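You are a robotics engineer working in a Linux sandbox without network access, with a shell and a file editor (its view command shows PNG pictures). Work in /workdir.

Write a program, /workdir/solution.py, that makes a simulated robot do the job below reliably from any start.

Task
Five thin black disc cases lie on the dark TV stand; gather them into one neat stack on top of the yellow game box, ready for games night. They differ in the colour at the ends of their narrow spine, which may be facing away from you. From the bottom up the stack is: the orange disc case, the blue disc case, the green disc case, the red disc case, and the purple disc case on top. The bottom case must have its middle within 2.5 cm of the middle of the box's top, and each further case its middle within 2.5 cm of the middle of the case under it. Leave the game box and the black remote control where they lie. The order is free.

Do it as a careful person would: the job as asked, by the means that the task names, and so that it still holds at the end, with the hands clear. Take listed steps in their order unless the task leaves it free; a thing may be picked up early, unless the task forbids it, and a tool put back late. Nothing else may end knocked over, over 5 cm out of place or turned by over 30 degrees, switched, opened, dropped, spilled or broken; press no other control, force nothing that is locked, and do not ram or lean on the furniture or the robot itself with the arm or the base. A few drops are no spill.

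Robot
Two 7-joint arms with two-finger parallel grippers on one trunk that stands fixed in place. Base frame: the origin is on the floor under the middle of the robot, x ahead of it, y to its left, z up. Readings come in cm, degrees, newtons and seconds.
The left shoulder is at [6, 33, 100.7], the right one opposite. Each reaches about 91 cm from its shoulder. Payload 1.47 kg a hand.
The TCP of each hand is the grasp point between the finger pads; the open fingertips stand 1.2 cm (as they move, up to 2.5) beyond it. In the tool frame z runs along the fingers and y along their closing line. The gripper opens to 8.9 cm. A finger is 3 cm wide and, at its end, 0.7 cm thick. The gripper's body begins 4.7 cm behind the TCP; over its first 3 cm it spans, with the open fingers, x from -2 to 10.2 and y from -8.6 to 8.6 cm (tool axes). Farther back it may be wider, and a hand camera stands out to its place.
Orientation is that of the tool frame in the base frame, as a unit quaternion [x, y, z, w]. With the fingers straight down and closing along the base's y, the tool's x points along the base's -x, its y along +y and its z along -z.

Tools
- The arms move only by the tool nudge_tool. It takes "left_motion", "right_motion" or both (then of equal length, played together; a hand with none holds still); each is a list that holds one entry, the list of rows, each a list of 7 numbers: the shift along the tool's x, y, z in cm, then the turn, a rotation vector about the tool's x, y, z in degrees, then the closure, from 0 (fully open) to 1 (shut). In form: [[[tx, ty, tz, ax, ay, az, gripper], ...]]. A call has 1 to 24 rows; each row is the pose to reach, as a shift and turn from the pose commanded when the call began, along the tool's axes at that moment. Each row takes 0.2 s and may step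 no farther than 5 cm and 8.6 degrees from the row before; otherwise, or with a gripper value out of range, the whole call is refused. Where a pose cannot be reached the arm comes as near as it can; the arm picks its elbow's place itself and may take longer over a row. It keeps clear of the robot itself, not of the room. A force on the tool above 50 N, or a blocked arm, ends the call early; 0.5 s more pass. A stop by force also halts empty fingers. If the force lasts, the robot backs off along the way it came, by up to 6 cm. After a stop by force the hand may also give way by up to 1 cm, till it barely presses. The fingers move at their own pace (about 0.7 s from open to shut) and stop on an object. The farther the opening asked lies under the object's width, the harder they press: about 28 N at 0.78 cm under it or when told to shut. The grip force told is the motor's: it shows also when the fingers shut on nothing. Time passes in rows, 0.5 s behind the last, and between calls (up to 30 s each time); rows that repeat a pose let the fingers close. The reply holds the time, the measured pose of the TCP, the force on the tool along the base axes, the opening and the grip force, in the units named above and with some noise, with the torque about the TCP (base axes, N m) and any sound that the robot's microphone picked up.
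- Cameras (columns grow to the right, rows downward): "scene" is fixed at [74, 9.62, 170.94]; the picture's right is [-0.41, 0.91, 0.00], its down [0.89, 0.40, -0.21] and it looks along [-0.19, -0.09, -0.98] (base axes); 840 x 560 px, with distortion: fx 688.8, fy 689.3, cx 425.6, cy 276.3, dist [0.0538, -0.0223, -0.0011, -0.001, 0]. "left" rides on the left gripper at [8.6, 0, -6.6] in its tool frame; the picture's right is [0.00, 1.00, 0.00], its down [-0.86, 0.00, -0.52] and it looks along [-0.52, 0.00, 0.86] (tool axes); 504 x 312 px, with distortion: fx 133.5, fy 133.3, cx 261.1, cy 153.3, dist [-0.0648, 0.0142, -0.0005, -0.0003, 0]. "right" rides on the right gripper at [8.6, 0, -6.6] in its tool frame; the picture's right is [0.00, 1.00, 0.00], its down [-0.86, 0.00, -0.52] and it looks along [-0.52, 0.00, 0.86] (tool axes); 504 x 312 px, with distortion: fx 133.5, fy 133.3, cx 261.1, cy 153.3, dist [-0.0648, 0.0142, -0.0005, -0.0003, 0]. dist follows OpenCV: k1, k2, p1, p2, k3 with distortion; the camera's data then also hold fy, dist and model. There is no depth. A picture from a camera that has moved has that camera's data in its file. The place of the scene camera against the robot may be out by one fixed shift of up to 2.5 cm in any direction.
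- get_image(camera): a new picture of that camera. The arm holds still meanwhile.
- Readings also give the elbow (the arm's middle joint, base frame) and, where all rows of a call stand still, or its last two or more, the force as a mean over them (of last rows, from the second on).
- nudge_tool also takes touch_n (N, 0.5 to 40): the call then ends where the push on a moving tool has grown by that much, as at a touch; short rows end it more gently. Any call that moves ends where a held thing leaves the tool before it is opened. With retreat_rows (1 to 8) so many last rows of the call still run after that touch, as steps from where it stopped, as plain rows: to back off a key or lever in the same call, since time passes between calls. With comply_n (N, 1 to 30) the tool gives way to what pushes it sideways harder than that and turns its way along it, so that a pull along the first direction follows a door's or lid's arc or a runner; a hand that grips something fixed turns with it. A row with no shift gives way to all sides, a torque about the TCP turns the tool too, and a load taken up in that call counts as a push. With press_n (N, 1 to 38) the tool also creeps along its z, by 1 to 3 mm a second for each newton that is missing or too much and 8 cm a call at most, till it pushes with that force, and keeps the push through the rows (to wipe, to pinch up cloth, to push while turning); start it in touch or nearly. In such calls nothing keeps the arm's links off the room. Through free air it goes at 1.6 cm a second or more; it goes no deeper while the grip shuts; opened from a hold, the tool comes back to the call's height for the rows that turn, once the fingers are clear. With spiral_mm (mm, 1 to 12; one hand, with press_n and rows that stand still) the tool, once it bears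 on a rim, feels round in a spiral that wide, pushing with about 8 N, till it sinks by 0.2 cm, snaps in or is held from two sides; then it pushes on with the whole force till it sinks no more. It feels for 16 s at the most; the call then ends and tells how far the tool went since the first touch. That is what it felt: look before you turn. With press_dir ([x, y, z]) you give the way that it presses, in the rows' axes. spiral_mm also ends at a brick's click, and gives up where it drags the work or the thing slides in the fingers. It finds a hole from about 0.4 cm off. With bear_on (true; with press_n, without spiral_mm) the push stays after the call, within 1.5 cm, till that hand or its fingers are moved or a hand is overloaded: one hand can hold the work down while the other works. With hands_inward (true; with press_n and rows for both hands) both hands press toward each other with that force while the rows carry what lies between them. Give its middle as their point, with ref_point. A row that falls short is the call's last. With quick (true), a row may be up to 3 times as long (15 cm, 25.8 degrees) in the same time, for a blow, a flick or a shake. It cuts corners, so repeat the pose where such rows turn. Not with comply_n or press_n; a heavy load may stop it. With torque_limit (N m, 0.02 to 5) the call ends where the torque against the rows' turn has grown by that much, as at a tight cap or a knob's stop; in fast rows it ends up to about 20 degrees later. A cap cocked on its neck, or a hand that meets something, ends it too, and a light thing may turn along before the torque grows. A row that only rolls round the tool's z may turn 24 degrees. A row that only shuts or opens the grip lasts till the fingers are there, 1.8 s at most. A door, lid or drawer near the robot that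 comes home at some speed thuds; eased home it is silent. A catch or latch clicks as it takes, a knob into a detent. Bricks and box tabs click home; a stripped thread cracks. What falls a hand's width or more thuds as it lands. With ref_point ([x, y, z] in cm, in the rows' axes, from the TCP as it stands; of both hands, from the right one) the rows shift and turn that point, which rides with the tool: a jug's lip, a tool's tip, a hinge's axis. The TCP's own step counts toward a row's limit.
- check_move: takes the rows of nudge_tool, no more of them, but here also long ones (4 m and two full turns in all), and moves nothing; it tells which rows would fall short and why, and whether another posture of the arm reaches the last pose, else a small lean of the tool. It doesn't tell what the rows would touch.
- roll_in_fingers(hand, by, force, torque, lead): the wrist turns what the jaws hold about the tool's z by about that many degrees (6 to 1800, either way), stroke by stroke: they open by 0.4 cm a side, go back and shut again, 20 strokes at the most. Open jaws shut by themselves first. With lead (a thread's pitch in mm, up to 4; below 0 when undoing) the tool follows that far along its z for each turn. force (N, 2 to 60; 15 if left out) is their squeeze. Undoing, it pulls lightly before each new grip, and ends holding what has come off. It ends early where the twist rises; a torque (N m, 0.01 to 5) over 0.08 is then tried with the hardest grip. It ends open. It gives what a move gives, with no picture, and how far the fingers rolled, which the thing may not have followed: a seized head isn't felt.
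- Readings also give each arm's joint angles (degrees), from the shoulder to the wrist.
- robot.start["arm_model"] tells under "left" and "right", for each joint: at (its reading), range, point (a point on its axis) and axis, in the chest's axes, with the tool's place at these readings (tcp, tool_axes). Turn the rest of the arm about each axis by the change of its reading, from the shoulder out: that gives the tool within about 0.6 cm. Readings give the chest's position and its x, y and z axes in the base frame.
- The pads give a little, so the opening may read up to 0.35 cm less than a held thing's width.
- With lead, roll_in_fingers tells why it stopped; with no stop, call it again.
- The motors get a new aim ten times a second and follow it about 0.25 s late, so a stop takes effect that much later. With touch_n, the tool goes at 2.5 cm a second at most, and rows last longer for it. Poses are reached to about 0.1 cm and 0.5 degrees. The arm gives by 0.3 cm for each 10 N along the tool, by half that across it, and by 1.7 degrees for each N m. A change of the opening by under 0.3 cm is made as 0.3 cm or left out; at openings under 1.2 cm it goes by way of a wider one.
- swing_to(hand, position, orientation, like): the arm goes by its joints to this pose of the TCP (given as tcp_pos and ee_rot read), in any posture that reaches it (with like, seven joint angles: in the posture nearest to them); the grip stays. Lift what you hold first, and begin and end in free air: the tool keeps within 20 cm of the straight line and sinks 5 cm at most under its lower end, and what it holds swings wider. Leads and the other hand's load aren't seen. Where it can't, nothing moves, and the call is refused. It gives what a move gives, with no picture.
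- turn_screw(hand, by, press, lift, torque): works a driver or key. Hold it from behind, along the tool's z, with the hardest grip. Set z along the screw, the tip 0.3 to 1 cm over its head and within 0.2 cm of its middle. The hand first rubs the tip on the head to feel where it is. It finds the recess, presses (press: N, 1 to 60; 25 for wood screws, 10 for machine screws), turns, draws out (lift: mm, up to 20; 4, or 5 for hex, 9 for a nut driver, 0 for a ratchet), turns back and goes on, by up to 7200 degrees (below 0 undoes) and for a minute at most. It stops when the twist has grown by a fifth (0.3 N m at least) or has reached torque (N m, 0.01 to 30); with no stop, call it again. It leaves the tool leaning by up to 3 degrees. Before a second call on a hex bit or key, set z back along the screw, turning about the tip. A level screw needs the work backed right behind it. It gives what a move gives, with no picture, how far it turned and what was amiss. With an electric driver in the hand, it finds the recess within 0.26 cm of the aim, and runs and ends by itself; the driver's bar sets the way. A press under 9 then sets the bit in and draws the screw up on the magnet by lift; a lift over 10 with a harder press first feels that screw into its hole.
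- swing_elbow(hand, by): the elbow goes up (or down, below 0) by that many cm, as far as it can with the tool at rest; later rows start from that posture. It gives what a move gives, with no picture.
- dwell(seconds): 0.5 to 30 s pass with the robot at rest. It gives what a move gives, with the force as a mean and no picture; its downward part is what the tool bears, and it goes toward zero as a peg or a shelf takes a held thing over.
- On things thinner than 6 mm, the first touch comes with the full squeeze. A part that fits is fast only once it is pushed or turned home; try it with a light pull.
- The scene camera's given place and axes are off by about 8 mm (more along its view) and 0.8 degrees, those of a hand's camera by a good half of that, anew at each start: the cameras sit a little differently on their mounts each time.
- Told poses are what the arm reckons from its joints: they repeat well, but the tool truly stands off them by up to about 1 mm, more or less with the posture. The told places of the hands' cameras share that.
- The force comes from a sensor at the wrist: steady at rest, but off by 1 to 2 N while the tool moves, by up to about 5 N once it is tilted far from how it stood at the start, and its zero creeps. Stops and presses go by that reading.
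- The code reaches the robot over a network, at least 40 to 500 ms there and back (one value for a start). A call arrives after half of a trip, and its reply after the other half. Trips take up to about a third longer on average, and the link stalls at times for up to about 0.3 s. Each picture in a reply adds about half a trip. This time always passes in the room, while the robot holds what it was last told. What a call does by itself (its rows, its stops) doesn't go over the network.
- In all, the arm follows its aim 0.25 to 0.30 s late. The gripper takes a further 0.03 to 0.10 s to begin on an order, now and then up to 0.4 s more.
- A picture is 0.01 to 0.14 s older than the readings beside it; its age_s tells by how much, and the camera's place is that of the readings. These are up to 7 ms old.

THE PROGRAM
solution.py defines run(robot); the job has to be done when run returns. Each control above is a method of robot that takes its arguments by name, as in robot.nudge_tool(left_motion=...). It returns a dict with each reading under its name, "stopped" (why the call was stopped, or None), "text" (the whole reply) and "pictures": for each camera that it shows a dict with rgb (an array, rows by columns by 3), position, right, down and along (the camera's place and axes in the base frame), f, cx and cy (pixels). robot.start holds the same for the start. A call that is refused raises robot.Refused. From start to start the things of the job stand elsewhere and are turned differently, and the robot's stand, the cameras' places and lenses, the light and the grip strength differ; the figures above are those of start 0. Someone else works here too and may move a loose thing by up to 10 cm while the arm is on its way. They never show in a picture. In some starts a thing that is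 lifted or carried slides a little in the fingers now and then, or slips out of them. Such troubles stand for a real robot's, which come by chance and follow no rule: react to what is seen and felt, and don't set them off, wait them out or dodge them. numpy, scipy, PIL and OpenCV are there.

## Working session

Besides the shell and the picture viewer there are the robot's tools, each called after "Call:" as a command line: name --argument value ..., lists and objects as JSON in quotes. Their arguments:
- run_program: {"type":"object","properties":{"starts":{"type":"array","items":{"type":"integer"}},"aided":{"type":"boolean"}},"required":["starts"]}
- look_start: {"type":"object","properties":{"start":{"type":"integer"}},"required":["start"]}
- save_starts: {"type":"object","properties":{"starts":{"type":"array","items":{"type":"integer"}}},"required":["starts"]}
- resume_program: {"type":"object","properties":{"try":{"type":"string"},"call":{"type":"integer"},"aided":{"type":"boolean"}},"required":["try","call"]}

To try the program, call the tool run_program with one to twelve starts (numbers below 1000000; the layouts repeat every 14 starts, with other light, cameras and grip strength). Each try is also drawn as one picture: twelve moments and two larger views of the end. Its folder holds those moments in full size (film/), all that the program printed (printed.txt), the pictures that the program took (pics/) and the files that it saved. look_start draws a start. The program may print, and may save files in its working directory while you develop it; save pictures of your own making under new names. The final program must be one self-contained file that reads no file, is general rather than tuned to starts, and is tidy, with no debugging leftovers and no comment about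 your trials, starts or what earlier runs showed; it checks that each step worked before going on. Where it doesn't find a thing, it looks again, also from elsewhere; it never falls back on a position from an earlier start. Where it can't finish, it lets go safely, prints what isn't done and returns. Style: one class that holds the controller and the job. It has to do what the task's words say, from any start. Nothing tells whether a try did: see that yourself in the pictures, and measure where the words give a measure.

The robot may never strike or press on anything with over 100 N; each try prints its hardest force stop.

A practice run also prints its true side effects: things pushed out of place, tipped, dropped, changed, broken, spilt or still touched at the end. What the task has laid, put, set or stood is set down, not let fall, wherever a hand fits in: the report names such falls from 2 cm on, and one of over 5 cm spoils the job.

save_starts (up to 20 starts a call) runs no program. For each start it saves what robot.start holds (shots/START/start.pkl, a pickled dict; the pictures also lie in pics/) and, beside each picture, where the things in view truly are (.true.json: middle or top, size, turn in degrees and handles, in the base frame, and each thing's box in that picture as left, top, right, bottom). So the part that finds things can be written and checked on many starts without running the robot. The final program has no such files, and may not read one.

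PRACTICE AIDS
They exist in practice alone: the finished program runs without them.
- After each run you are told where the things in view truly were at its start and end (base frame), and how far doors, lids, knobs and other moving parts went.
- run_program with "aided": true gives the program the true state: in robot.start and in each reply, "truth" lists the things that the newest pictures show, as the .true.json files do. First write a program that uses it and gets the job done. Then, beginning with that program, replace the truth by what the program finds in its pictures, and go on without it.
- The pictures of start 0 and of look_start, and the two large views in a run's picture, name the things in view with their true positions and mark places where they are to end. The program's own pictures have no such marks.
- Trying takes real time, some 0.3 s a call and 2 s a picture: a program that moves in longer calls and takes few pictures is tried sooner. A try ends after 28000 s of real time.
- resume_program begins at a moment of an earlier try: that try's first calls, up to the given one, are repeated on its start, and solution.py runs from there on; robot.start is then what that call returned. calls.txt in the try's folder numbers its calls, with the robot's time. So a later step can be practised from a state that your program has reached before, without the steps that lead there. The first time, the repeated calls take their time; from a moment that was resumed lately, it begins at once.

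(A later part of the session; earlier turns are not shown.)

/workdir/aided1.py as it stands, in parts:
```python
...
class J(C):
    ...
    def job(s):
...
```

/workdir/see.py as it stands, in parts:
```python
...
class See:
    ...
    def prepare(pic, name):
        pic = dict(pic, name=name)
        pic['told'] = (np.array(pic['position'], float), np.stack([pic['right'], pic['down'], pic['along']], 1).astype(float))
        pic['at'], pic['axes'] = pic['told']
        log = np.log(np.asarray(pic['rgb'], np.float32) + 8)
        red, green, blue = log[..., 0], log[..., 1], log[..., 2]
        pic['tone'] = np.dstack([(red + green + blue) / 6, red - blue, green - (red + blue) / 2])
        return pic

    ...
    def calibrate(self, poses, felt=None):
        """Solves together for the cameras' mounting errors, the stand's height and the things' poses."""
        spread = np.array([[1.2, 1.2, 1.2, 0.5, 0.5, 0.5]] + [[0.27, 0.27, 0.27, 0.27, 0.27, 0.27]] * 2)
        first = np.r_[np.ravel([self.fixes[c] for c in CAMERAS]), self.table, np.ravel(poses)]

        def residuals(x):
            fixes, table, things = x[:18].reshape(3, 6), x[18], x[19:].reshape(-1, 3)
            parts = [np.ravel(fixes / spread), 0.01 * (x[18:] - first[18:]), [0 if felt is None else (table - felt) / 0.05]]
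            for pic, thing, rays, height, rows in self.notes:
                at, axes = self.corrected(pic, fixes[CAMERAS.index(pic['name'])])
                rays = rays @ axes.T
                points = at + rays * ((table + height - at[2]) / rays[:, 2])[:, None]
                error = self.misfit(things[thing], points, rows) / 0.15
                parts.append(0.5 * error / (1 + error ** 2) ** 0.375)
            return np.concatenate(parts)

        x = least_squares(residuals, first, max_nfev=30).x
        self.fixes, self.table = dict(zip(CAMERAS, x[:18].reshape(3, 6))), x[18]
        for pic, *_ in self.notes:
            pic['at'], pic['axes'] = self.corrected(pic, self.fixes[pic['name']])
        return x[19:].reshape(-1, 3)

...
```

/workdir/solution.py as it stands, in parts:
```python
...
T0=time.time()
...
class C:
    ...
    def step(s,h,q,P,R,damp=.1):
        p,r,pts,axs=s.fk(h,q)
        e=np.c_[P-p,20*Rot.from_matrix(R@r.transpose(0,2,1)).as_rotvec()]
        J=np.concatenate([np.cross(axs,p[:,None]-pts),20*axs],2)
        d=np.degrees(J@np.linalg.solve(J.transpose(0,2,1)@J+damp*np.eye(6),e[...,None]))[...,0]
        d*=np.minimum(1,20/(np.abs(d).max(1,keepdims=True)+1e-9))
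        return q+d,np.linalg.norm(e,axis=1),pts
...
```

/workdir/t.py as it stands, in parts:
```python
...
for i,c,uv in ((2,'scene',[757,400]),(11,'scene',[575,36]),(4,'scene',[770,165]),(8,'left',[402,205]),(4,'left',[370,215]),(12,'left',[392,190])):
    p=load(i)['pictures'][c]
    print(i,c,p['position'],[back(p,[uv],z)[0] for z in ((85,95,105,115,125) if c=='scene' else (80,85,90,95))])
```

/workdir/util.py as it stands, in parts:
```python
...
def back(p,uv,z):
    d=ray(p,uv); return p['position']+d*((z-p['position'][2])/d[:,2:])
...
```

```bash
cd /workdir && cat > job.py <<'E'
"""Stacks five disc cases on the game box, in the order of their spine colours.

A case is too wide for the jaws, so it is first slid out over the stand's front edge with
the fingertips, then pinched by its faces, set down just short of the stack and pushed flush.
Lengths are in cm, angles in degrees. A thing's pose is (x, y, yaw of its long side).
"""
import cv2
import numpy as np
from scipy.ndimage import gaussian_filter1d
from scipy.optimize import least_squares, linear_sum_assignment
from scipy.spatial.transform import Rotation as Rot

HUES = {'orange': 25, 'blue': 218, 'green': 131, 'red': 356, 'purple': 268}
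ORDER = list(HUES)                      # from the bottom up
CASE = np.array([14.2, 12.5, 1.4])
BOX = np.array([24.0, 9.0, 5.0])
CAMERAS = ('scene', 'left', 'right')
SIDE = {'left': 1, 'right': -1}

TIP = 2.45                              # fingertips beyond the TCP, jaws nearly shut
PRESS_HEIGHT = 2.5                      # TCP above a face that the steep hand's tips touch
BITE = 3.2                              # how far the fingers reach over a case
OVERHANG = 4.2                          # how far a case is slid out over the edge
OPEN, SPREAD, READY, RELEASE, SHUT = 0.0, 0.3, 0.5, 0.6, 1.0

# Joint ranges in which postures are sought, for a steep hand and for a level one.
STEEP = ([-60, 10, -70, 70, -60, -20, -60], [90, 80, 70, 150, 60, 60, 60])
LEVEL = ([-20, 20, -60, 70, -170, 30, -170], [100, 90, 60, 150, -100, 120, 170])


class CaseStacker:
    """The controller and the job. A step that didn't work raises RuntimeError."""

    def __init__(self, robot):
        self.robot = robot
        self.state = robot.start
        self.grip = {hand: OPEN for hand in SIDE}
        self.parked = set()
        self.fixes = {camera: np.zeros(6) for camera in CAMERAS}
        self.notes = []                 # outline points kept for the calibration
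        self.table = None               # height of the stand's top
        self.felt = False               # whether that height has been touched
        self.edge = None                # its front edge: x as a polynomial in y
        self.lanes = None               # the stretch of that edge known to bear a case
        self.box = None
        self.cases = {}                 # colour: pose
        self.stack = []                 # colours on the box, from the bottom up
        self.picked_at = None           # where the case in the hand was pinched

    # ---- Moving the arms ----

    @staticmethod
    def frame(pitch, roll=0, heading=0):
        """Tool axes for fingers that point `pitch` below the horizon; at roll 0 the camera is on top."""
        pitch, roll, heading = np.radians([pitch, roll, heading])
        z = np.array([np.cos(heading) * np.cos(pitch), np.sin(heading) * np.cos(pitch), -np.sin(pitch)])
        left = np.array([-np.sin(heading), np.cos(heading), 0])
        x = np.cross(z, left) * np.cos(roll) + left * np.sin(roll)
        return np.stack([x, np.cross(z, x), z], 1)

    def level(self, hand, pitch=0):
        """Tool axes with one finger above the other and the camera on the outer side."""
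        return self.frame(pitch, 90 * SIDE[hand])

    def tcp(self, hand):
        return np.array(self.state[hand + '_tcp_pos'], float)

    def tool_axes(self, hand):
        return Rot.from_quat(self.state[hand + '_ee_rot']).as_matrix()

    def holds_case(self, hand):
        return self.grip[hand] == SHUT and abs(self.state[hand + '_finger_gap'] - CASE[2]) < 0.45

    def move(self, hand, position, axes=None, grip=None, step=4.0, touch=None):
        """Goes straight to a pose. Returns whether a touch of `touch` newtons ended the move."""
        if grip is not None:
            self.grip[hand] = grip
        axes = self.tool_axes(hand) if axes is None else axes
        options = {} if touch is None else {'touch_n': touch}
        self.parked.discard(hand)
        for _ in range(5):
            now = self.tool_axes(hand)
            shift = now.T @ (position - self.tcp(hand))
            turn = Rot.from_matrix(now.T @ axes).as_rotvec(degrees=True)
            count = max(1, int(np.ceil(max(np.linalg.norm(shift) / step, np.linalg.norm(turn) / min(8, 4 * step)))))
            rows = np.array([[*shift * k / count, *turn * k / count, self.grip[hand]] for k in range(1, min(count, 24) + 1)])
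            self.state = self.robot.nudge_tool(**{hand + '_motion': [rows.tolist()]}, **options)
            stopped = self.state['stopped']
            if stopped and touch and 'as much as was asked' in stopped:
                return True
            if stopped:
                raise RuntimeError(stopped)
            if count <= 24:
                break
        if np.linalg.norm(position - self.tcp(hand)) > 1.5:
            raise RuntimeError(f'the {hand} hand fell short of {np.round(position, 1)}')
        return False

    def set_grip(self, hand, grip):
        self.move(hand, self.tcp(hand), grip=grip)

    def joint_step(self, hand, angles, position, axes, damping=0.1):
        """One least-motion step toward a pose for many postures: new angles, pose errors, joint places."""
        model, count = self.robot.start['arm_model'][hand], len(angles)
        turn = np.tile(np.eye(3), (count, 1, 1))
        shift = np.tile(np.array(self.robot.start['chest position'], float), (count, 1))
        joints, spins = [], []
        for angle, zero, point, axis in zip(angles.T, model['at'], np.array(model['point']), np.array(model['axis'])):
            joints.append(turn @ point + shift)
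            spins.append(turn @ axis)
            swing = Rot.from_rotvec(np.radians(angle - zero)[:, None] * axis / np.linalg.norm(axis)).as_matrix()
            shift = shift + np.einsum('bij,bj->bi', turn, point - swing @ point)
            turn = turn @ swing
        joints, spins = np.stack(joints, 1), np.stack(spins, 1)
        tcp, tool = turn @ np.array(model['tcp']) + shift, turn @ np.array(model['tool_axes']).T
        error = np.c_[position - tcp, 20 * Rot.from_matrix(axes @ tool.transpose(0, 2, 1)).as_rotvec()]
        jacobian = np.concatenate([np.cross(spins, tcp[:, None] - joints), 20 * spins], 2)
        gram = jacobian.transpose(0, 2, 1) @ jacobian + damping * np.eye(6)
        change = np.degrees(jacobian @ np.linalg.solve(gram, error[..., None]))[..., 0]
        change *= np.minimum(1, 20 / (np.abs(change).max(1, keepdims=True) + 1e-9))
        return angles + change, np.linalg.norm(error, axis=1), joints

    def posture_for(self, hand, way, family):
        """Joint angles at the way's first pose from which straight moves follow all of it best."""
        low, high = np.array(self.robot.start['arm_model'][hand]['range']).T
        angles = np.random.default_rng(0).uniform(*family, (200, 7))
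        for _ in range(30):
            angles, error, joints = self.joint_step(hand, angles, *way[0], damping=2)
            angles = np.clip(angles, low, high)
        angles = first = angles[error < 0.1]
        if not len(first):
            raise RuntimeError(f'the {hand} hand cannot reach {np.round(way[0][0], 1)}')
        room = np.full(len(first), 40.0)
        for (start, start_axes), (end, end_axes) in zip(way, way[1:] + way[-1:]):
            shift, turn = np.subtract(end, start), Rot.from_matrix(end_axes @ start_axes.T).as_rotvec()
            count = int(max(np.linalg.norm(shift) / 2.5, np.degrees(np.linalg.norm(turn)) / 5)) + 1
            for part in np.arange(1, count + 1) / count:
                position, axes = start + part * shift, Rot.from_rotvec(part * turn).as_matrix() @ start_axes
                for _ in range(3):
                    angles, error, joints = self.joint_step(hand, angles, position, axes)
                to_limits = np.minimum(angles - low, high - angles).min(1)
                wrist_up = 8 * (joints[:, 5, 2] - position[2] - 2)
                elbow_up = 3 * (joints[:, 3, 2] - self.table - 20)
                elbow_out = 3 * (joints[:, 3, 1] * SIDE[hand] - 2)
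                room = np.minimum.reduce([room, to_limits, wrist_up, elbow_up, elbow_out, 40 - 100 * error])
        return first[np.argmax(room - 0.02 * np.abs(first - self.state[hand + '_joint angles']).sum(1))]

    def swing(self, hand, way, family):
        """Goes by the joints to the way's first pose, in a posture that suits the rest of it."""
        position, axes = way[0]
        like = self.posture_for(hand, way, family)
        self.parked.discard(hand)
        self.state = self.robot.swing_to(hand=hand, position=[float(v) for v in position],
                                         orientation=Rot.from_matrix(axes).as_quat().tolist(), like=like.tolist())
        if self.state['stopped'] or np.linalg.norm(position - self.tcp(hand)) > 1.5:
            raise RuntimeError(f"the {hand} arm's swing did not arrive: {self.state['stopped']}")

    def park_pose(self, hand):
        return np.array([39, 40 * SIDE[hand], self.table + 25]), self.frame(65)

    def park(self, hand):
        if hand not in self.parked:
            self.swing(hand, [self.park_pose(hand)], STEEP)
            self.parked.add(hand)

    def hand_for(self, y):
        """The hand on that side, with the other one parked out of its way."""
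        hand, other = ('left', 'right') if y > 0 else ('right', 'left')
        self.park(other)
        return hand

    def withdraw(self, hand):
        """Takes an empty hand out from between things, up, and back to the front of the stand."""
        is_level = self.tool_axes(hand)[2, 2] > -0.6
        if is_level and self.tcp(hand)[2] < self.table + 16:
            self.move(hand, self.tcp(hand) + [-3, 0, 0.8], self.level(hand, 20), step=2)
        x, y, z = self.tcp(hand)
        self.move(hand, np.array([x, y, max(z, self.table + 14)]))
        self.move(hand, np.array([min(x, self.edge_x(y) - 3), np.clip(y, -35, 35), self.table + 20]))

    # ---- Pictures ----

#SEE

    # ---- Getting to know the scene ----

#JOB


def run(robot):
    CaseStacker(robot).run()
E
cat > part_see.txt <<'E'
    def shoot(self, camera):
        """A new picture, with its corrected place and a `tone` layer of log brightness and two tints."""
        pic = dict(self.robot.get_image(camera=camera)['pictures'][camera], name=camera)
        pic['told'] = np.array(pic['position'], float), np.stack([pic['right'], pic['down'], pic['along']], 1)
        pic['at'], pic['axes'] = self.corrected(pic, self.fixes[camera])
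        pic['rgb'] = np.asarray(pic['rgb'], np.float32)
        red, green, blue = np.moveaxis(np.log(pic['rgb'] + 8), -1, 0)
        pic['tone'] = np.dstack([(red + green + blue) / 6, red - blue, green - (red + blue) / 2])
        return pic

    @staticmethod
    def corrected(pic, fix):
        """The camera's place and axes after a shift and a turn on its mount."""
        at, axes = pic['told']
        return at + axes @ fix[:3], axes @ Rot.from_rotvec(fix[3:], degrees=True).as_matrix()

    @staticmethod
    def sample(pic, points, layer='tone'):
        """The picture's values at an array of points in the room; NaN out of view."""
        local = (points - pic['at']) @ pic['axes']
        x, y = np.moveaxis(local[..., :2] / np.maximum(local[..., 2:], 1e-3), -1, 0)
        r2 = x * x + y * y
        k1, k2, p1, p2, k3 = pic.get('dist', np.zeros(5))
        gain = 1 + r2 * (k1 + r2 * (k2 + r2 * k3))
        u = pic['cx'] + pic['f'] * (x * gain + 2 * p1 * x * y + p2 * (r2 + 2 * x * x))
        v = pic['cy'] + pic.get('fy', pic['f']) * (y * gain + p1 * (r2 + 2 * y * y) + 2 * p2 * x * y)
        in_view = r2 < 1.3 * (pic['cx'] ** 2 + pic['cy'] ** 2) / pic['f'] ** 2
        maps = [np.where(in_view, a, -9).reshape(len(a), -1).astype(np.float32) for a in (u, v)]
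        values = cv2.remap(pic[layer], *maps, cv2.INTER_LINEAR, borderValue=(np.nan,) * 4)
        return values.reshape(u.shape + (3,))

    @staticmethod
    def plane(xs, ys, z):
        return np.stack(np.broadcast_arrays(xs[:, None], ys, z), -1)

    @staticmethod
    def sides(yaw):
        """Unit vectors along a block's long and short side."""
        cos, sin = np.cos(np.radians(yaw)), np.sin(np.radians(yaw))
        return np.array([[cos, sin], [-sin, cos]])

    def crossings(self, pic, points, normal, reach, bright=False):
        """Near each point, the first clear change along the normal (or the end of a bright thing)."""
        steps = np.arange(-reach - 0.3, reach + 0.31, 0.05)
        out, along = np.r_[normal, 0], np.array([-normal[1], normal[0], 0])
        grid = points[:, None, None] + steps[:, None, None] * out + np.linspace(-0.6, 0.6, 7)[:, None] * along
        slope = gaussian_filter1d(self.sample(pic, grid).mean(2), 2, axis=1, order=1)[:, 6:-6] / 0.05
        slope = -slope @ [2, 0, 2 / 3] if bright else np.linalg.norm(slope, axis=2)
        found = []
        for point, rise in zip(points, slope):
            if np.isfinite(rise).all():
                floor = max(0.8, rise.max()) if bright else max(0.15, 0.5 * rise.max())
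                peaks = np.flatnonzero((rise[1:-1] >= floor) & (rise[1:-1] >= rise[:-2]) & (rise[1:-1] >= rise[2:]))
                found += [point + steps[i + 7] * out for i in peaks[:1]]
        return np.reshape(found, (-1, 3))

    def outline(self, pic, pose, size, top, reach):
        """Up to 36 edge points of a block: rows of x, y, z, its side's own normal and its half width."""
        rows, axes = [], self.sides(pose[2])
        for axis, sign in ((0, 1), (0, -1), (1, 1), (1, -1)):
            normal, half, length = sign * axes[axis], size[axis] / 2, size[1 - axis] / 2 - 1
            middle = pose[:2] + half * normal
            shows_foot = size is BOX and (pic['at'][:2] - middle) @ normal > 0
            points = middle + np.linspace(-length, length, 9)[:, None] * axes[1 - axis]
            points = np.c_[points, np.full(9, top - size[2] * shows_foot)]
            for point in self.crossings(pic, points, normal, reach, bright=size is BOX):
                rows.append([*point, *sign * np.eye(2)[axis], half])
        return np.reshape(rows, (-1, 6))

    def misfit(self, pose, points, rows):
        return (((points[:, :2] - pose[:2]) @ self.sides(pose[2]).T) * rows[:, 3:5]).sum(1) - rows[:, 5]

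    def fit(self, pic, pose, size, top, reaches=(0.9, 0.5)):
        """The pose near the given one that matches a block's outline, and the share of it that agrees."""
        for reach in reaches:
            rows, guess = self.outline(pic, pose, size, top, reach), pose
            pose = least_squares(lambda p: np.r_[self.misfit(p, rows, rows), (p - guess) * [0.1, 0.1, 0.01]],
                                 guess, loss='cauchy', f_scale=0.15).x
        return pose, np.sum(np.abs(self.misfit(pose, rows, rows)) < 0.25) / 36

    def scan(self, pic, top, low, high, count):
        """The best places, with their scores, for a plain dark grey rectangle of a case's size."""
        cell, rim = 0.25, 40
        grid = self.plane(*(np.arange(a - rim * cell, b + rim * cell, cell) for a, b in zip(low, high)), top)
        tone = self.sample(pic, grid)
        seen = cv2.erode(np.isfinite(tone[..., 0]).astype(np.float32), np.ones((7, 7), np.uint8))
        if not seen.any():
            return []
        tone = cv2.GaussianBlur(np.nan_to_num(tone), (0, 0), 1.2)
        gx, gy = (g * seen[..., None] for g in np.gradient(tone, axis=(0, 1)))
        xx, xy, yy = (gx * gx).sum(2), (gx * gy).sum(2), (gy * gy).sum(2)
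        power = xx + yy + 0.008 ** 2 + 5 * np.median((xx + yy)[seen > 0])
        span = np.arange(-rim, rim + 1) * cell
        offset = self.plane(span, span, 0)[..., :2]
        radius = np.linalg.norm(offset, axis=2)

        def mean(image, mask):
            mask = np.float32(mask / mask.sum())
            return cv2.filter2D(image * seen, -1, mask) / (cv2.filter2D(seen, -1, mask) + 1e-3)

        inner = radius < 5.3
        redness = mean(tone[..., 1], inner)
        face = (0.15 - mean((xx + yy) / power, inner) - 3 * np.maximum(redness - 0.1, 0)
                - 2 * np.maximum(mean(tone[..., 0], inner) - 2.45, 0)
                + 1.5 * np.clip(mean(tone[..., 1], radius > 8) - redness, -0.2, 0.12))
        edges, yaws = np.full(seen.shape, -9.0), np.zeros(seen.shape)
        for yaw in range(-88, 90, 4):
            u, v = np.moveaxis(np.abs(offset @ self.sides(yaw).T), -1, 0)
            ends = np.exp(-((u - CASE[0] / 2) / 0.25) ** 2) * (v < CASE[1] / 2)
            flanks = np.exp(-((v - CASE[1] / 2) / 0.25) ** 2) * (u < CASE[0] / 2)
            cos, sin = self.sides(2 * yaw)[0]
            lengthwise = np.float32(((xx - yy) * cos + 2 * xy * sin) / power)
            score = cv2.filter2D(lengthwise, -1, np.float32((ends - flanks) / (ends + flanks).sum()))
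            yaws[score > edges] = yaw
            edges = np.maximum(edges, score)
        scores, places, yaws = (a[rim:-rim, rim:-rim] for a in (edges + face, grid[..., :2], yaws))
        found = []
        for _ in range(count):
            best = np.unravel_index(np.argmax(scores), scores.shape)
            found.append((np.r_[places[best], yaws[best]], float(scores[best])))
            scores[np.linalg.norm(places - places[best], axis=2) < 7] = -9
        return found

    def find_cases(self, pic, top, low=(42, -58), high=(105, 58), count=7, least=1.2):
        """Poses of the cases whose tops lie at that height, the clearest first."""
        found = []
        for guess, score in self.scan(pic, top, low, high, count):
            if score > 0.4:
                pose, share = self.fit(pic, guess, CASE, top)
                if score + share > least:
                    found.append((score + share, pose))
        return [pose for _, pose in sorted(found, key=lambda item: -item[0])]

    @staticmethod
    def yellow(rgb):
        red, green, blue = np.moveaxis(rgb, -1, 0)
        vivid = np.minimum(red, green) - blue > np.maximum(35, 0.25 * green)
        return np.uint8(vivid & (green > 0.75 * red) & (green < 1.15 * red))

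    def guess_height(self, pic):
        """The stand's height, from how long the box looks in the scene camera."""
        mask = cv2.morphologyEx(self.yellow(pic['rgb']), cv2.MORPH_CLOSE, np.ones((5, 5), np.uint8))
        blobs = cv2.findContours(mask, cv2.RETR_EXTERNAL, cv2.CHAIN_APPROX_SIMPLE)[0]
        if not blobs:
            raise RuntimeError('the game box is not in sight')
        pixels = max(blobs, key=cv2.contourArea)[:, 0]
        rays = np.c_[(pixels - [pic['cx'], pic['cy']]) / pic['f'], np.ones(len(pixels))] @ pic['axes'].T
        length = max(cv2.minAreaRect(np.float32(rays[:, :2] / rays[:, 2:]))[1])
        return pic['at'][2] - (BOX[0] + 0.5) / max(length, 1e-3) - BOX[2]

    def find_box(self, pic):
        """The box's pose and the share of its outline that agrees."""
        cell = 0.25
        grid = self.plane(np.arange(45, 115, cell), np.arange(-60, 60, cell), self.table + BOX[2])
        rgb = np.nan_to_num(self.sample(pic, grid, 'rgb'))
        yellow = cv2.morphologyEx(self.yellow(rgb), cv2.MORPH_OPEN, np.ones((3, 3), np.uint8))
        if yellow.sum() * cell ** 2 < 10:
            return None, 0
        bright = rgb[..., 1] > 0.9 * np.median(rgb[yellow > 0][:, 1])
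        mask = np.float32(cv2.dilate(yellow, np.ones((25, 25), np.uint8)) * bright | yellow)
        span = np.arange(-56, 57) * cell
        offset = self.plane(span, span, 0)[..., :2]
        tries = []
        for yaw in range(0, 180, 5):
            inset = np.min(BOX[:2] / 2 - np.abs(offset @ self.sides(yaw).T), axis=2)
            score = cv2.filter2D(mask, -1, np.float32(1.0 * (inset > 0) - 0.5 * (inset > -1.5)))
            best = np.unravel_index(np.argmax(score), score.shape)
            tries.append((score[best], *grid[best][:2], yaw))
        return self.fit(pic, np.array(max(tries)[1:]), BOX, self.table + BOX[2], (1.5, 0.8, 0.5))

    def find_edge(self, pics, cases):
        """The stand's front edge: the line before the cases that all views show in the same place."""
        ys = np.arange(cases[:, 1].min() - 5, cases[:, 1].max() + 5, 1.0)
        xs = np.arange(-25, -2, 0.1) + cases[:, 0].min()
        tries = []
        for slope in np.arange(-0.12, 0.121, 0.008):
            grid = self.plane(xs, ys, self.table) + np.outer(slope * ys, [1, 0, 0])
            score = np.ones(len(xs))
            for pic in pics:
                rise = np.nan_to_num(gaussian_filter1d(self.sample(pic, grid), 2, axis=0, order=1) / 0.1)
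                rise = np.linalg.norm(gaussian_filter1d(rise, 1.5, axis=1), axis=2)
                score *= np.mean(rise / (rise + 0.4), axis=1)
            tries.append((score.max(), slope, xs[np.argmax(score)]))
        line = np.array(max(tries)[1:])
        ys = ys[np.abs(ys[:, None] - cases[:, 1]).min(1) > CASE[1] / 2 + 1]
        points = np.c_[np.polyval(line, ys), ys, np.full(len(ys), self.table)]
        points = np.vstack([self.crossings(pic, points, np.array([-1.0, 0]), 0.8) for pic in pics])
        if len(points) < 8:
            raise RuntimeError("the stand's front edge is not in sight")
        return least_squares(lambda p: np.r_[np.polyval(p, points[:, 1]) - points[:, 0], 0.1 * (p - line)],
                             line, loss='cauchy', f_scale=0.15).x

    def spine_votes(self, pic, pose, top):
        """How much of each colour shows beside a white label on a case's sides that face the camera."""
        votes, axes = np.zeros(len(HUES)), self.sides(pose[2])
        for axis, sign in ((0, 1), (0, -1), (1, 1), (1, -1)):
            normal, half = sign * axes[axis], CASE[1 - axis] / 2
            middle = np.r_[pose[:2] + normal * CASE[axis] / 2, top - CASE[2] / 2]
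            view = pic['at'] - middle
            facing = view[:2] @ normal / np.linalg.norm(view)
            if facing < 0.25:
                continue
            along, up = np.arange(-half - 0.5, half + 0.51, 0.2), np.linspace(-1, 1, 15) * (0.9 + 0.6 / facing)
            grid = middle + along[:, None] * np.r_[axes[1 - axis], 0] + up[:, None, None] * np.array([0, 0, 1])
            rgb = np.nan_to_num(self.sample(pic, grid, 'rgb')) + 4
            label = np.abs(along) < half - 2.5
            white = np.percentile(rgb[:, label].min(2), 75, axis=1)
            row = 2 + np.argmax(gaussian_filter1d(white, 1.2)[2:-2])
            if white[row] < 1.25 * max(white[:row].min(), white[row:].min()):
                continue
            tint = np.float32(rgb[row] / np.percentile(rgb[row, label], 75, axis=0))
            hue, saturation, value = cv2.cvtColor(tint[None], cv2.COLOR_RGB2HSV)[0].T
            vivid = np.clip((saturation - 0.15) / 0.15, 0, 1) * (value > 0.45) * (value < 1.25)
            apart = (hue[:, None] - list(HUES.values()) + 180) % 360 - 180
            ends = np.abs(along) > half - 1.9
            votes += 2 * np.mean(vivid[ends, None] * np.exp(-(apart[ends] / 15) ** 2), axis=0)
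        return votes

    def note(self, pic, thing, pose):
        """Keeps the outline of a thing on the stand (0 is the box) for the calibration."""
        size = CASE if thing else BOX
        rows = self.outline(pic, pose, size, self.table + size[2], 0.7)
        self.notes.append((pic, thing, (rows[:, :3] - pic['at']) @ pic['axes'], rows[:, 2] - self.table, rows))

    def calibrate(self, poses):
        """Solves together for the cameras' mounting errors, the stand's height and the things' poses."""
        spread = np.array([[1.2] * 3 + [0.5] * 3, [0.27] * 6, [0.27] * 6])
        first = np.r_[np.ravel([self.fixes[camera] for camera in CAMERAS]), self.table, np.ravel(poses)]

        def residuals(x):
            fixes, table, things = x[:18].reshape(3, 6), x[18], x[19:].reshape(-1, 3)
            parts = [np.ravel(fixes / spread), 0.01 * (x[18:] - first[18:])]
            for pic, thing, rays, heights, rows in self.notes:
                at, axes = self.corrected(pic, fixes[CAMERAS.index(pic['name'])])
                rays = rays @ axes.T
                points = at + rays * ((table + heights - at[2]) / rays[:, 2])[:, None]
                error = self.misfit(things[thing], points, rows) / 0.15
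                parts.append(0.5 * error / (1 + error ** 2) ** 0.375)
            return np.concatenate(parts)

        x = least_squares(residuals, first, max_nfev=30).x
        self.fixes, self.table = dict(zip(CAMERAS, x[:18].reshape(3, 6))), x[18]
        return x[19:].reshape(-1, 3)
E
echo ok
```

```text
ok
```

```bash
cd /workdir && cat > part_job.txt <<'E'
    def edge_x(self, y):
        return np.polyval(self.edge, y)

    def top_of(self, colour):
        """Height of a case's upper face."""
        if colour in self.stack:
            return self.table + BOX[2] + CASE[2] * (self.stack.index(colour) + 1)
        return self.table + CASE[2]

    def support(self, layer):
        """Pose and size of what bears that layer of the stack."""
        return (self.cases[self.stack[layer - 1]], CASE) if layer else (self.box, BOX)

    def goal(self, layer):
        """Where a layer's middle belongs: over the box's middle, as near as the layer below allows."""
        below = self.support(layer)[0][:2]
        toward = self.box[:2] - below
        return below + toward * min(1, 0.8 / (np.linalg.norm(toward) + 1e-6))

    def view_from(self, position, pitch):
        """A hand's picture with its TCP at that place."""
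        hand = self.hand_for(position[1])
        axes = self.frame(pitch)
        way = [(np.array([45, 0.8 * position[1], self.table + 22]), axes), (np.array(position, float), axes)]
        self.swing(hand, way, STEEP)
        self.move(hand, *way[1], grip=OPEN)
        pic = self.shoot(hand)
        self.move(hand, *way[0])
        return pic

    def survey(self):
        """Finds the stand, the box and the five cases, and brings the cameras into line with each other."""
        for hand, side in SIDE.items():
            self.move(hand, np.array([40, 22 * side, self.tcp(hand)[2]]), grip=OPEN)
        scene = self.shoot('scene')
        self.table = self.guess_height(scene)
        box, share = self.find_box(scene)
        if share < 0.3:
            raise RuntimeError('the game box is not in sight')
        self.notes = []
        self.note(scene, 0, box)
        poses = list(self.calibrate([box]))
        poses += self.find_cases(scene, self.table + CASE[2])[:len(ORDER)]
        if len(poses) == 1:
            raise RuntimeError('no disc case is in sight')
        for thing in range(1, len(poses)):
            self.note(scene, thing, poses[thing])
        front, middle = min(pose[0] for pose in poses[1:]), np.mean([pose[1] for pose in poses[1:]])

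        facing, above = [], []
        for hand, side in SIDE.items():
            self.move(hand, np.array([max(front - 16, 40), middle / 2 + 19 * side, self.table + 20.5]))
            facing.append(self.shoot(hand))
        self.parked = {'right'}
        for ahead, aside in ((-3, 18), (-3, -18), (2, 38), (2, -38), (8, 15), (8, -15)):
            if len(above) >= 2 and len(poses) > len(ORDER):
                break
            pic = self.view_from([front + ahead, middle / 2 + aside, self.table + 22.5], 65 if ahead < 5 else 40)
            above.append(pic)
            for pose in self.find_cases(pic, self.table + CASE[2], pic['at'][:2] - [15, 28], pic['at'][:2] + 28, 4, 1.1):
                apart = [np.linalg.norm(pose[:2] - known[:2]) for known in poses]
                if min(apart) > 11 and len(poses) <= len(ORDER):
                    poses.append(pose)
                    self.note(pic, len(poses) - 1, pose)
                elif min(apart[1:]) < 5:
                    self.note(pic, 1 + np.argmin(apart[1:]), pose)
        if len(poses) <= len(ORDER):
            raise RuntimeError(f'only {len(poses) - 1} disc cases were found')

        for last in (False, True):
            poses, self.notes = self.calibrate(poses), []
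            for pic in [scene] + facing + above:
                pic['at'], pic['axes'] = self.corrected(pic, self.fixes[pic['name']])
                for thing, pose in enumerate(poses):
                    if not last and (pic is scene or abs(pose[1] - pic['at'][1]) < 28):
                        self.note(pic, thing, pose)
        self.box, cases = poses[0], poses[1:]
        self.edge = self.find_edge([scene] + above[:2], cases)
        self.lanes = cases[:, 1].min(), cases[:, 1].max()
        self.name_cases(cases, facing + above)

    def name_cases(self, cases, pics):
        """Tells the cases apart by their spines, looking from behind and from close by where needed."""
        def read(pic):
            return np.array([self.spine_votes(pic, pose, self.table + CASE[2]) for pose in cases])

        votes = sum(read(pic) for pic in pics)
        looks = [(case, ahead, pitch) for ahead, pitch in ((13, 50), (-14, 35)) for case in range(len(cases))]
        for case, ahead, pitch in looks + [(None, 0, 0)]:
            colours = linear_sum_assignment(votes, maximize=True)[1]
            own = votes[range(len(cases)), colours]
            sure = (own > 0.5) & (own > 0.65 * votes.sum(1))
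            if sure.sum() >= len(cases) - 1:
                self.cases = {ORDER[colour]: pose for colour, pose in zip(colours, cases)}
                return
            if case is not None and not sure[case]:
                votes += read(self.view_from([cases[case, 0] + ahead, cases[case, 1], self.table + 13], pitch))
        raise RuntimeError("the spines' colours could not be read")

    def track(self, pic, colour, reach=12, top=None):
        """Finds a case anew near its last place. Returns whether it was seen."""
        last = self.cases[colour][:2]
        found = self.find_cases(pic, top or self.top_of(colour), last - reach, last + reach, 3, 1.05)
        if colour not in self.stack and top is None:
            others = [pose[:2] for name, pose in self.cases.items() if name != colour]
            found = [pose for pose in found if np.linalg.norm(pose[:2] - others, axis=1).min() > 3]
            found.sort(key=lambda pose: np.linalg.norm(pose[:2] - last))
        if found:
            self.cases[colour] = found[0]
        return bool(found)

    def review(self):
        """Finds the box, the stack and the loose cases anew. Returns the colours that were seen."""
        pic = self.shoot('scene')
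        box, share = self.find_box(pic)
        if share > 0.45 and np.linalg.norm(box[:2] - self.box[:2]) > 1:
            for colour in self.stack:
                self.cases[colour] = self.cases[colour] + np.r_[box[:2] - self.box[:2], 0]
            self.box = box
        found = self.find_cases(pic, self.table + CASE[2])
        found = [pose for pose in found if np.linalg.norm(pose[:2] - self.box[:2]) > 8
                 and pose[0] > self.edge_x(pose[1]) - 2]
        if self.stack and len(found) > len(ORDER) - len(self.stack):
            print(f'The {self.stack.pop()} case has come off the stack.')
        loose = [colour for colour in ORDER if colour not in self.stack]
        seen = set(colour for colour in self.stack[-1:] if self.track(pic, colour, 8))
        if loose and found:
            apart = np.array([[np.linalg.norm(pose[:2] - self.cases[colour][:2]) for pose in found] for colour in loose])
            for i, j in zip(*linear_sum_assignment(np.sqrt(apart))):
                if apart[i, j] < 35:
                    self.cases[loose[i]] = found[j]
                    seen.add(loose[i])
        return seen

    def search(self, colour):
        """Looks for a case with both arms out of the picture, then with the hands' cameras."""
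        for hand in SIDE:
            self.park(hand)
        if colour in self.review():
            return
        x, y = self.cases[colour][:2]
        for aside in (0, 15, -15):
            spot = [min(x - 4, 66), np.clip(y + aside, -42, 42), self.table + 22]
            if self.track(self.view_from(spot, 50), colour, 25):
                return
        raise RuntimeError(f'the {colour} case cannot be found')

    # ---- Sliding a case with the fingertips ----

    def overhang(self, pose):
        return self.edge_x(pose[1]) - pose[0] + CASE[0] / 2

    @staticmethod
    def skew(pose):
        return (pose[2] + 90) % 180 - 90

    def can_be_pinched(self, pose):
        return abs(self.overhang(pose) - OVERHANG) < 0.75 and abs(self.skew(pose)) < 7

    def overlap(self, places, yaw, other, size):
        """How deep a case at each of these places would cut into another block."""
        mine, theirs = self.sides(yaw), self.sides(other[2])
        axes = np.vstack([mine, theirs])
        reach = np.abs(axes @ mine.T) @ CASE[:2] / 2 + np.abs(axes @ theirs.T) @ size[:2] / 2
        return np.maximum(np.min(reach + 0.4 - np.abs((places - other[:2]) @ axes.T), axis=1), 0)

    def route(self, colour):
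        """The corners of a case's way: to its place on the stack, or past the others to the edge."""
        pose = self.cases[colour]
        if colour in self.stack:
            return [self.goal(self.stack.index(colour))]
        blocks = [(self.box, BOX)] + [(other, CASE) for name, other in self.cases.items() if name != colour]
        lanes = np.clip(pose[1] + np.arange(-30, 31), self.lanes[0] - 0.5, self.lanes[1] + 0.5)
        tries = []
        for lane in lanes:
            end = np.array([self.edge_x(lane) + CASE[0] / 2 - OVERHANG, lane])
            for corners in ([end], [np.array([pose[0], lane]), end], [np.array([pose[0] - 4, lane]), end]):
                legs = list(zip([pose[:2]] + corners, corners))
                places = np.vstack([np.linspace(a, b, 20 // len(legs)) for a, b in legs])
                cost = len(legs) + sum(np.linalg.norm(b - a) for a, b in legs) + 50 * max(end[0] - places[:, 0].min(), 0)
                cost += 3 * sum(self.overlap(places, pose[2], *block).sum() for block in blocks)
                cost += 20 * sum(self.overlap(end[None], 0, *block)[0] for block in blocks)
                tries.append((cost, corners))
        return min(tries, key=lambda item: item[0])[1]

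    def press_point(self, colour, pitch):
        """Where the TCP goes so that the tips bear on a well supported part of the case."""
        middle = self.cases[colour][:2]
        if colour in self.stack:
            middle = (middle + self.route(colour)[0]) / 2
        return middle + [1.5 if pitch > 50 else -0.5, 0]

    def press(self, hand, colour, axes, pitch):
        """Sets both fingertips lightly on a case, following it if it has been moved."""
        expected = self.top_of(colour) + PRESS_HEIGHT
        hover = max(self.table + 15, expected + 5)
        for attempt in range(5):
            aim = self.press_point(colour, pitch)
            self.move(hand, np.r_[aim, hover], axes, grip=SPREAD)
            if attempt and not self.track(self.shoot(hand), colour):
                raise RuntimeError(f'the {colour} case is not where it was')
            if np.linalg.norm(self.press_point(colour, pitch) - aim) > 1:
                continue
            touched = (self.move(hand, np.r_[aim, expected + 1.7], axes, step=1, touch=4)
                       or self.move(hand, np.r_[aim, expected - 0.8], axes, step=0.25, touch=3))
            height = self.tcp(hand)[2] - PRESS_HEIGHT
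            seen = self.track(self.shoot(hand), colour) or attempt > 0
            on_target = seen and np.linalg.norm(self.press_point(colour, pitch) - aim) < 2
            if touched and on_target:
                if not self.felt and abs(height - self.top_of(colour)) < 0.7:
                    self.table, self.felt = self.table + height - self.top_of(colour), True
                self.move(hand, self.tcp(hand) - [0, 0, 0.2], axes)
                return
            if on_target and colour in self.stack:
                self.stack.remove(colour)
                raise RuntimeError(f'the {colour} case is not on the stack')
            self.move(hand, np.r_[aim, hover], axes)
        raise RuntimeError(f'the fingertips found no hold on the {colour} case')

    def slide(self, colour):
        """Slides a case along its route, and turns it toward square, under the fingertips."""
        pose = self.cases[colour]
        hand = self.hand_for(pose[1])
        pitch = 65 if pose[0] < 69 else 35
        heading = np.clip(self.skew(pose), -40, 40) / 2 * (abs(self.skew(pose)) > 3)
        axes, end_axes = self.frame(pitch, heading=heading), self.frame(pitch, heading=-heading)
        aim, height = self.press_point(colour, pitch), self.top_of(colour) + PRESS_HEIGHT
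        way = [(np.array([45, 0.8 * pose[1], self.table + 22]), axes), (np.r_[aim, self.table + 16], axes), (np.r_[aim, height], axes)]
        way += [(np.r_[corner + aim - pose[:2], height], end_axes) for corner in self.route(colour)]
        self.swing(hand, way + [(way[-1][0] + [-3, 0, 12], end_axes)], STEEP)
        self.press(hand, colour, axes, pitch)

        corners = self.route(colour)
        lever = (self.tcp(hand)[:2] - self.cases[colour][:2]) @ self.sides(-2 * heading)
        for corner in corners:
            self.move(hand, np.r_[corner + lever, self.tcp(hand)[2]], end_axes, step=1.5)
        self.cases[colour] = np.r_[corners[-1], self.cases[colour][2] - 2 * heading]
        self.move(hand, self.tcp(hand) + [0, 0, 2], end_axes)
        self.move(hand, np.r_[corners[-1] - [3, 0], max(self.table + 18.5, height + 6)], self.frame(pitch))
        seen = self.track(self.shoot(hand), colour)
        self.withdraw(hand)
        if not seen:
            self.search(colour)

    # ---- Carrying a case ----

    def setback(self, hand, aside):
        """How far short of its goal the next case is set down, for the hand to clear what is below.

        `aside` is how far left of the case's middle the fingers hold it.
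        """
        layer = len(self.stack)
        goal, (pose, size) = self.goal(layer), self.support(layer)
        spots = np.stack(np.meshgrid(np.linspace(-0.5, 0.5, 49), np.linspace(-0.5, 0.5, 25)), -1).reshape(-1, 2)
        x, y = (pose[:2] + (spots * size[:2]) @ self.sides(pose[2]) - goal - [0, aside]).T
        outward = y * SIDE[hand]
        room = np.r_[x[np.abs(y) < 2], x[(outward > -3) & (outward < 11)] + 7]
        return max(0, BITE - CASE[0] / 2 + 0.7 - room.min(initial=9))

    def check_colour(self, pic, colour):
        """Renames two cases, and raises, if this spine plainly has another loose case's colour."""
        votes = self.spine_votes(pic, self.cases[colour], self.top_of(colour))
        shown = ORDER[np.argmax(votes)]
        if shown != colour and shown not in self.stack and votes.max() > max(0.4, 0.8 * votes.sum()):
            self.cases[colour], self.cases[shown] = self.cases[shown], self.cases[colour]
            raise RuntimeError(f'the case taken for {colour} is {shown}')

    def pinch(self, colour):
        """Takes an overhanging case by its faces and lifts it. Returns the hand."""
        hand = self.hand_for(self.cases[colour][1])
        aside = min(np.arange(-3.5, 3.6, 0.5), key=lambda a: self.setback(hand, a) + 0.3 * abs(a))

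        def grasp():
            pose = self.cases[colour]
            front = pose[0] - CASE[0] / 2 - aside * np.tan(np.radians(self.skew(pose)))
            tips = min(front + BITE, self.edge_x(pose[1] + aside) - 0.8)
            return np.array([tips - TIP, pose[1] + aside, self.table + CASE[2] / 2])

        tilted, flat, carrying = self.level(hand, 26), self.level(hand), self.level(hand, 4)
        at, (before, down) = grasp(), self.places(hand, np.array([CASE[0] / 2 - BITE + TIP, -aside]))
        way = [(np.array([at[0], 0.7 * at[1], self.table + 19]), tilted), (at + [-3.6, 0, 8], tilted),
               (at + [-3.6, 0, 0.8], tilted), (at, flat), (at + [0, 0, 7], flat), (before, carrying), (down, carrying)]
        self.swing(hand, way, LEVEL)
        self.move(hand, *way[1], grip=READY)
        self.move(hand, *way[2], step=2)
        self.track(self.shoot('scene'), colour)
        self.check_colour(self.shoot(hand), colour)
        if np.linalg.norm(grasp() - at) > 1.5 or abs(self.overhang(self.cases[colour]) - OVERHANG) > 1.1:
            raise RuntimeError(f'the {colour} case has been moved')
        at = (at + grasp()) / 2
        if self.move(hand, at, flat, step=1, touch=4):
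            raise RuntimeError(f'the fingers met something at the {colour} case')
        self.set_grip(hand, SHUT)
        if not self.holds_case(hand):
            raise RuntimeError(f'the fingers missed the {colour} case')
        self.picked_at, lead = at, self.cases[colour] - np.r_[at[:2], 0]
        self.carry(hand, colour, lead, at + [0, 0, 7], flat, 2)
        return hand

    def places(self, hand, lead):
        """TCP places before the stack and at set-down, for a case whose middle lies `lead` from the TCP."""
        layer = len(self.stack)
        top = self.table + BOX[2] + layer * CASE[2]
        short = self.setback(hand, -lead[1]) + (CASE[0] / 2 - BITE + TIP - lead[0]) * (layer > 0)
        x, y = self.goal(layer) - [np.clip(short, 0, 4.8), 0] - lead[:2]
        return np.array([min(x - 12, self.edge_x(y) + 4), y, top + 3.2]), np.array([x, y, top + CASE[2] / 2 + 0.95])

    def carry(self, hand, colour, lead, position, axes, step, touch=None):
        """Moves with a case in the hand, keeping track of where it is."""
        try:
            self.move(hand, position, axes, step=step, touch=touch)
        finally:
            self.cases[colour] = lead + np.r_[self.tcp(hand)[:2], 0]
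        if not self.holds_case(hand):
            raise RuntimeError(f'the {colour} case slipped out of the fingers')

    def lead_of(self, hand, colour, look=True):
        """The held case's pose from the TCP, seen anew since it may have slid in the fingers."""
        if look:
            self.track(self.shoot('scene'), colour, 4, top=self.tcp(hand)[2] + 0.25)
        return self.cases[colour] - np.r_[self.tcp(hand)[:2], 0]

    def set_down(self, hand, colour):
        """Lays the held case on the stack, a little short, and lets go."""
        axes = self.level(hand, 4)
        lead = self.lead_of(hand, colour, look=False)
        self.carry(hand, colour, lead, self.places(hand, lead)[0], axes, 3)
        self.review_stack()
        lead = self.lead_of(hand, colour)
        self.carry(hand, colour, lead, self.places(hand, lead)[1] + [0, 0, 1.5], axes, 2)
        slid = self.lead_of(hand, colour)
        if np.linalg.norm(slid[:2] - lead[:2]) > 0.5:
            lead = slid
            self.carry(hand, colour, lead, self.places(hand, lead)[1] + [0, 0, 1.5], axes, 1)
        self.carry(hand, colour, lead, self.places(hand, lead)[1], axes, 0.3, touch=3)
        self.set_grip(hand, RELEASE)
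        self.picked_at = None
        self.stack.append(colour)
        self.move(hand, self.tcp(hand) - [BITE + 1.5, 0, 0], axes, step=1.5)

    def review_stack(self):
        pass

    def push_flush(self, hand, colour):
        """Pushes the top case home by its near side with shut fingertips."""
        axes, layer = self.level(hand, 10), len(self.stack) - 1
        end = np.array([self.goal(layer)[0] - CASE[0] / 2 - TIP, self.cases[colour][1], self.top_of(colour)])
        self.move(hand, np.r_[min(self.tcp(hand)[0], end[0] - 1), end[1:]], axes, grip=SHUT)
        self.set_grip(hand, SHUT)
        self.move(hand, end, axes, step=0.6, touch=4)
        self.cases[colour][0] = max(self.cases[colour][0], self.tcp(hand)[0] + TIP + CASE[0] / 2)
        self.move(hand, self.tcp(hand) + [-6, 0, 3], axes)
        self.move(hand, np.array([self.edge_x(end[1]) - 3, end[1] + 10 * SIDE[hand], self.table + 20]), self.level(hand, 20))

    # ---- The job ----

    def misplaced(self, colour):
        """Whether a stacked case lies too far off the middle below it, or too skew, to build on."""
        below, pose = self.support(self.stack.index(colour))[0], self.cases[colour]
        return np.linalg.norm(pose[:2] - below[:2]) > 1.7 or abs(self.skew(pose)) > 15

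    def advance(self):
        """Checks the stack and does the next step. Returns True once the job is seen to be done."""
        seen = self.review()
        for colour in self.stack[-1:]:
            if colour not in seen:
                self.search(colour)
            if self.misplaced(colour):
                print(f'Centring the {colour} case.')
                self.slide(colour)
                return False
        if len(self.stack) == len(ORDER):
            return True
        colour = ORDER[len(self.stack)]
        if colour not in seen:
            self.search(colour)
        for _ in range(6):
            if self.can_be_pinched(self.cases[colour]):
                hand = self.pinch(colour)
                self.set_down(hand, colour)
                self.push_flush(hand, colour)
                print(f'The {colour} case is on the stack.')
                return False
            self.slide(colour)
        raise RuntimeError(f'the {colour} case would not slide to the edge')

    def recover(self):
        """Puts a held case back where it was taken, and draws the hands back."""
        for hand in set(SIDE) - self.parked:
            if self.picked_at is not None and self.holds_case(hand):
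                above = np.r_[self.picked_at[:2], max(self.tcp(hand)[2], self.picked_at[2] + 7)]
                self.move(hand, np.r_[self.tcp(hand)[:2], above[2]], self.level(hand), step=2)
                self.move(hand, above, step=3)
                self.move(hand, self.picked_at, step=0.8, touch=4)
            self.set_grip(hand, READY)
            if self.edge is not None:
                self.withdraw(hand)
        self.picked_at = None

    def run(self):
        troubles = (RuntimeError, self.robot.Refused)
        done, setbacks = False, 0
        for _ in range(30):
            try:
                if setbacks:
                    self.recover()
                if setbacks >= 5:
                    break
                if not self.cases:
                    self.survey()
                done, setbacks = self.advance(), 0
                if done:
                    break
            except troubles as trouble:
                print(f'Setback: {trouble}.')
                setbacks += 1
                if setbacks > 6:
                    break
        for hand in SIDE if self.edge is not None else ():
            try:
                self.park(hand)
            except troubles as trouble:
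                print(f'The {hand} hand could not be parked: {trouble}.')
        if done:
            print('Done: all five cases are stacked on the box.')
        else:
            left = ORDER[len(self.stack):]
            print('Not done: ' + (f"not stacked are {', '.join(left)}." if left else 'the top case is not seen in its place.'))
E
cat > build.py <<'E'
import sys
s=open('job.py').read().replace('#SEE\n',open('part_see.txt').read()).replace('#JOB\n',open('part_job.txt').read())
open('final.py','w').write(s)
if len(sys.argv)>1: s+=open(sys.argv[1]).read()
open('solution.py','w').write(s)
E
cat > dev.txt <<'E'


# dev logging only
import time, contextlib, traceback
np.set_printoptions(precision=2, suppress=True, linewidth=200)
class Dev(CaseStacker):
    calls = 0; T0 = time.time(); npic = 0
    def move(s, hand, position, axes=None, grip=None, step=4.0, touch=None):
        s.calls += 1
        if s.calls > 450 or time.time() - s.T0 > 2400: raise KeyboardInterrupt
        try: return super().move(hand, position, axes, grip, step, touch)
        finally:
            st = s.state
            print('  %.0f' % st['time_s'], hand[0], s.tcp(hand), 'e%.2f' % np.linalg.norm(s.tcp(hand) - position), st[hand + '_force'], 'gap', st[hand + '_finger_gap'], (st['stopped'] or '')[:110].split('by as much')[0], [l for l in st['text'].split('\n') if 'sound' in l or 'heard' in l or 'microph' in l] or '')
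    def swing(s, hand, way, family):
        super().swing(hand, way, family); print('  swing', hand, s.tcp(hand), s.state[hand + '_joint angles'])
    def shoot(s, camera):
        get = s.robot.get_image
        class R:
            def get_image(_, camera):
                r = get(camera=camera); s.truth = r.get('truth'); return r
        keep, s.robot = s.robot, R()
        try: return super().shoot(camera)
        finally: s.robot = keep
    def err(s, p):
        T = [t['centre'] for t in (s.truth or []) if t['name'] == 'disc case']
        if not T: return ''
        T = np.array(T); d = np.linalg.norm(T[:, :2] - p[:2], axis=1); t = T[np.argmin(d - 0.01 * T[:, 2])]
        return 'true %s err %s' % (t, p[:2] - t[:2])
    def find_cases(s, pic, top, *a, **k):
        s.sc = []
        r = super().find_cases(pic, top, *a, **k)
        print('    find', pic['name'], ' '.join(s.sc)); return r
    def scan(s, *a):
        r = super().scan(*a); s.q = [x[1] for x in r if x[1] > 0.4]; return r
    def fit(s, pic, pose, size, *a):
        r = super().fit(pic, pose, size, *a)
        if size is CASE: s.sc.append('%.2f+%.2f%s' % (s.q.pop(0), r[1], np.round(r[0], 1)))
        else: print('    box', r)
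        return r
    def track(s, pic, colour, *a, **k):
        r = super().track(pic, colour, *a, **k); print('    TRACK', colour, r, s.cases[colour], s.err(s.cases[colour])); return r
    def name_cases(s, cases, pics):
        print('table', s.table, 'edge', s.edge, 'box', s.box, s.fixes)
        print(cases); print(sum(np.array([s.spine_votes(p, c, s.table + 1.4) for c in cases]) for p in pics))
        super().name_cases(cases, pics)
    def check_colour(s, pic, colour):
        print('    votes', s.spine_votes(pic, s.cases[colour], s.top_of(colour))); super().check_colour(pic, colour)
def run(robot):
    with open('log.txt', 'w') as f, contextlib.redirect_stdout(f):
        try: Dev(robot).run()
        except BaseException: print('CRASH', traceback.format_exc())
    print('\n'.join(l for l in open('log.txt').read().split('\n') if l[:3] in ('Set', 'Don', 'Not', 'CRA', 'Cen')))
E
python3 build.py dev.txt && python3 -m pyflakes solution.py; python3 -c "import solution"; wc -l final.py
```

```text
860 final.py
python3.13: No module named pyflakes
```

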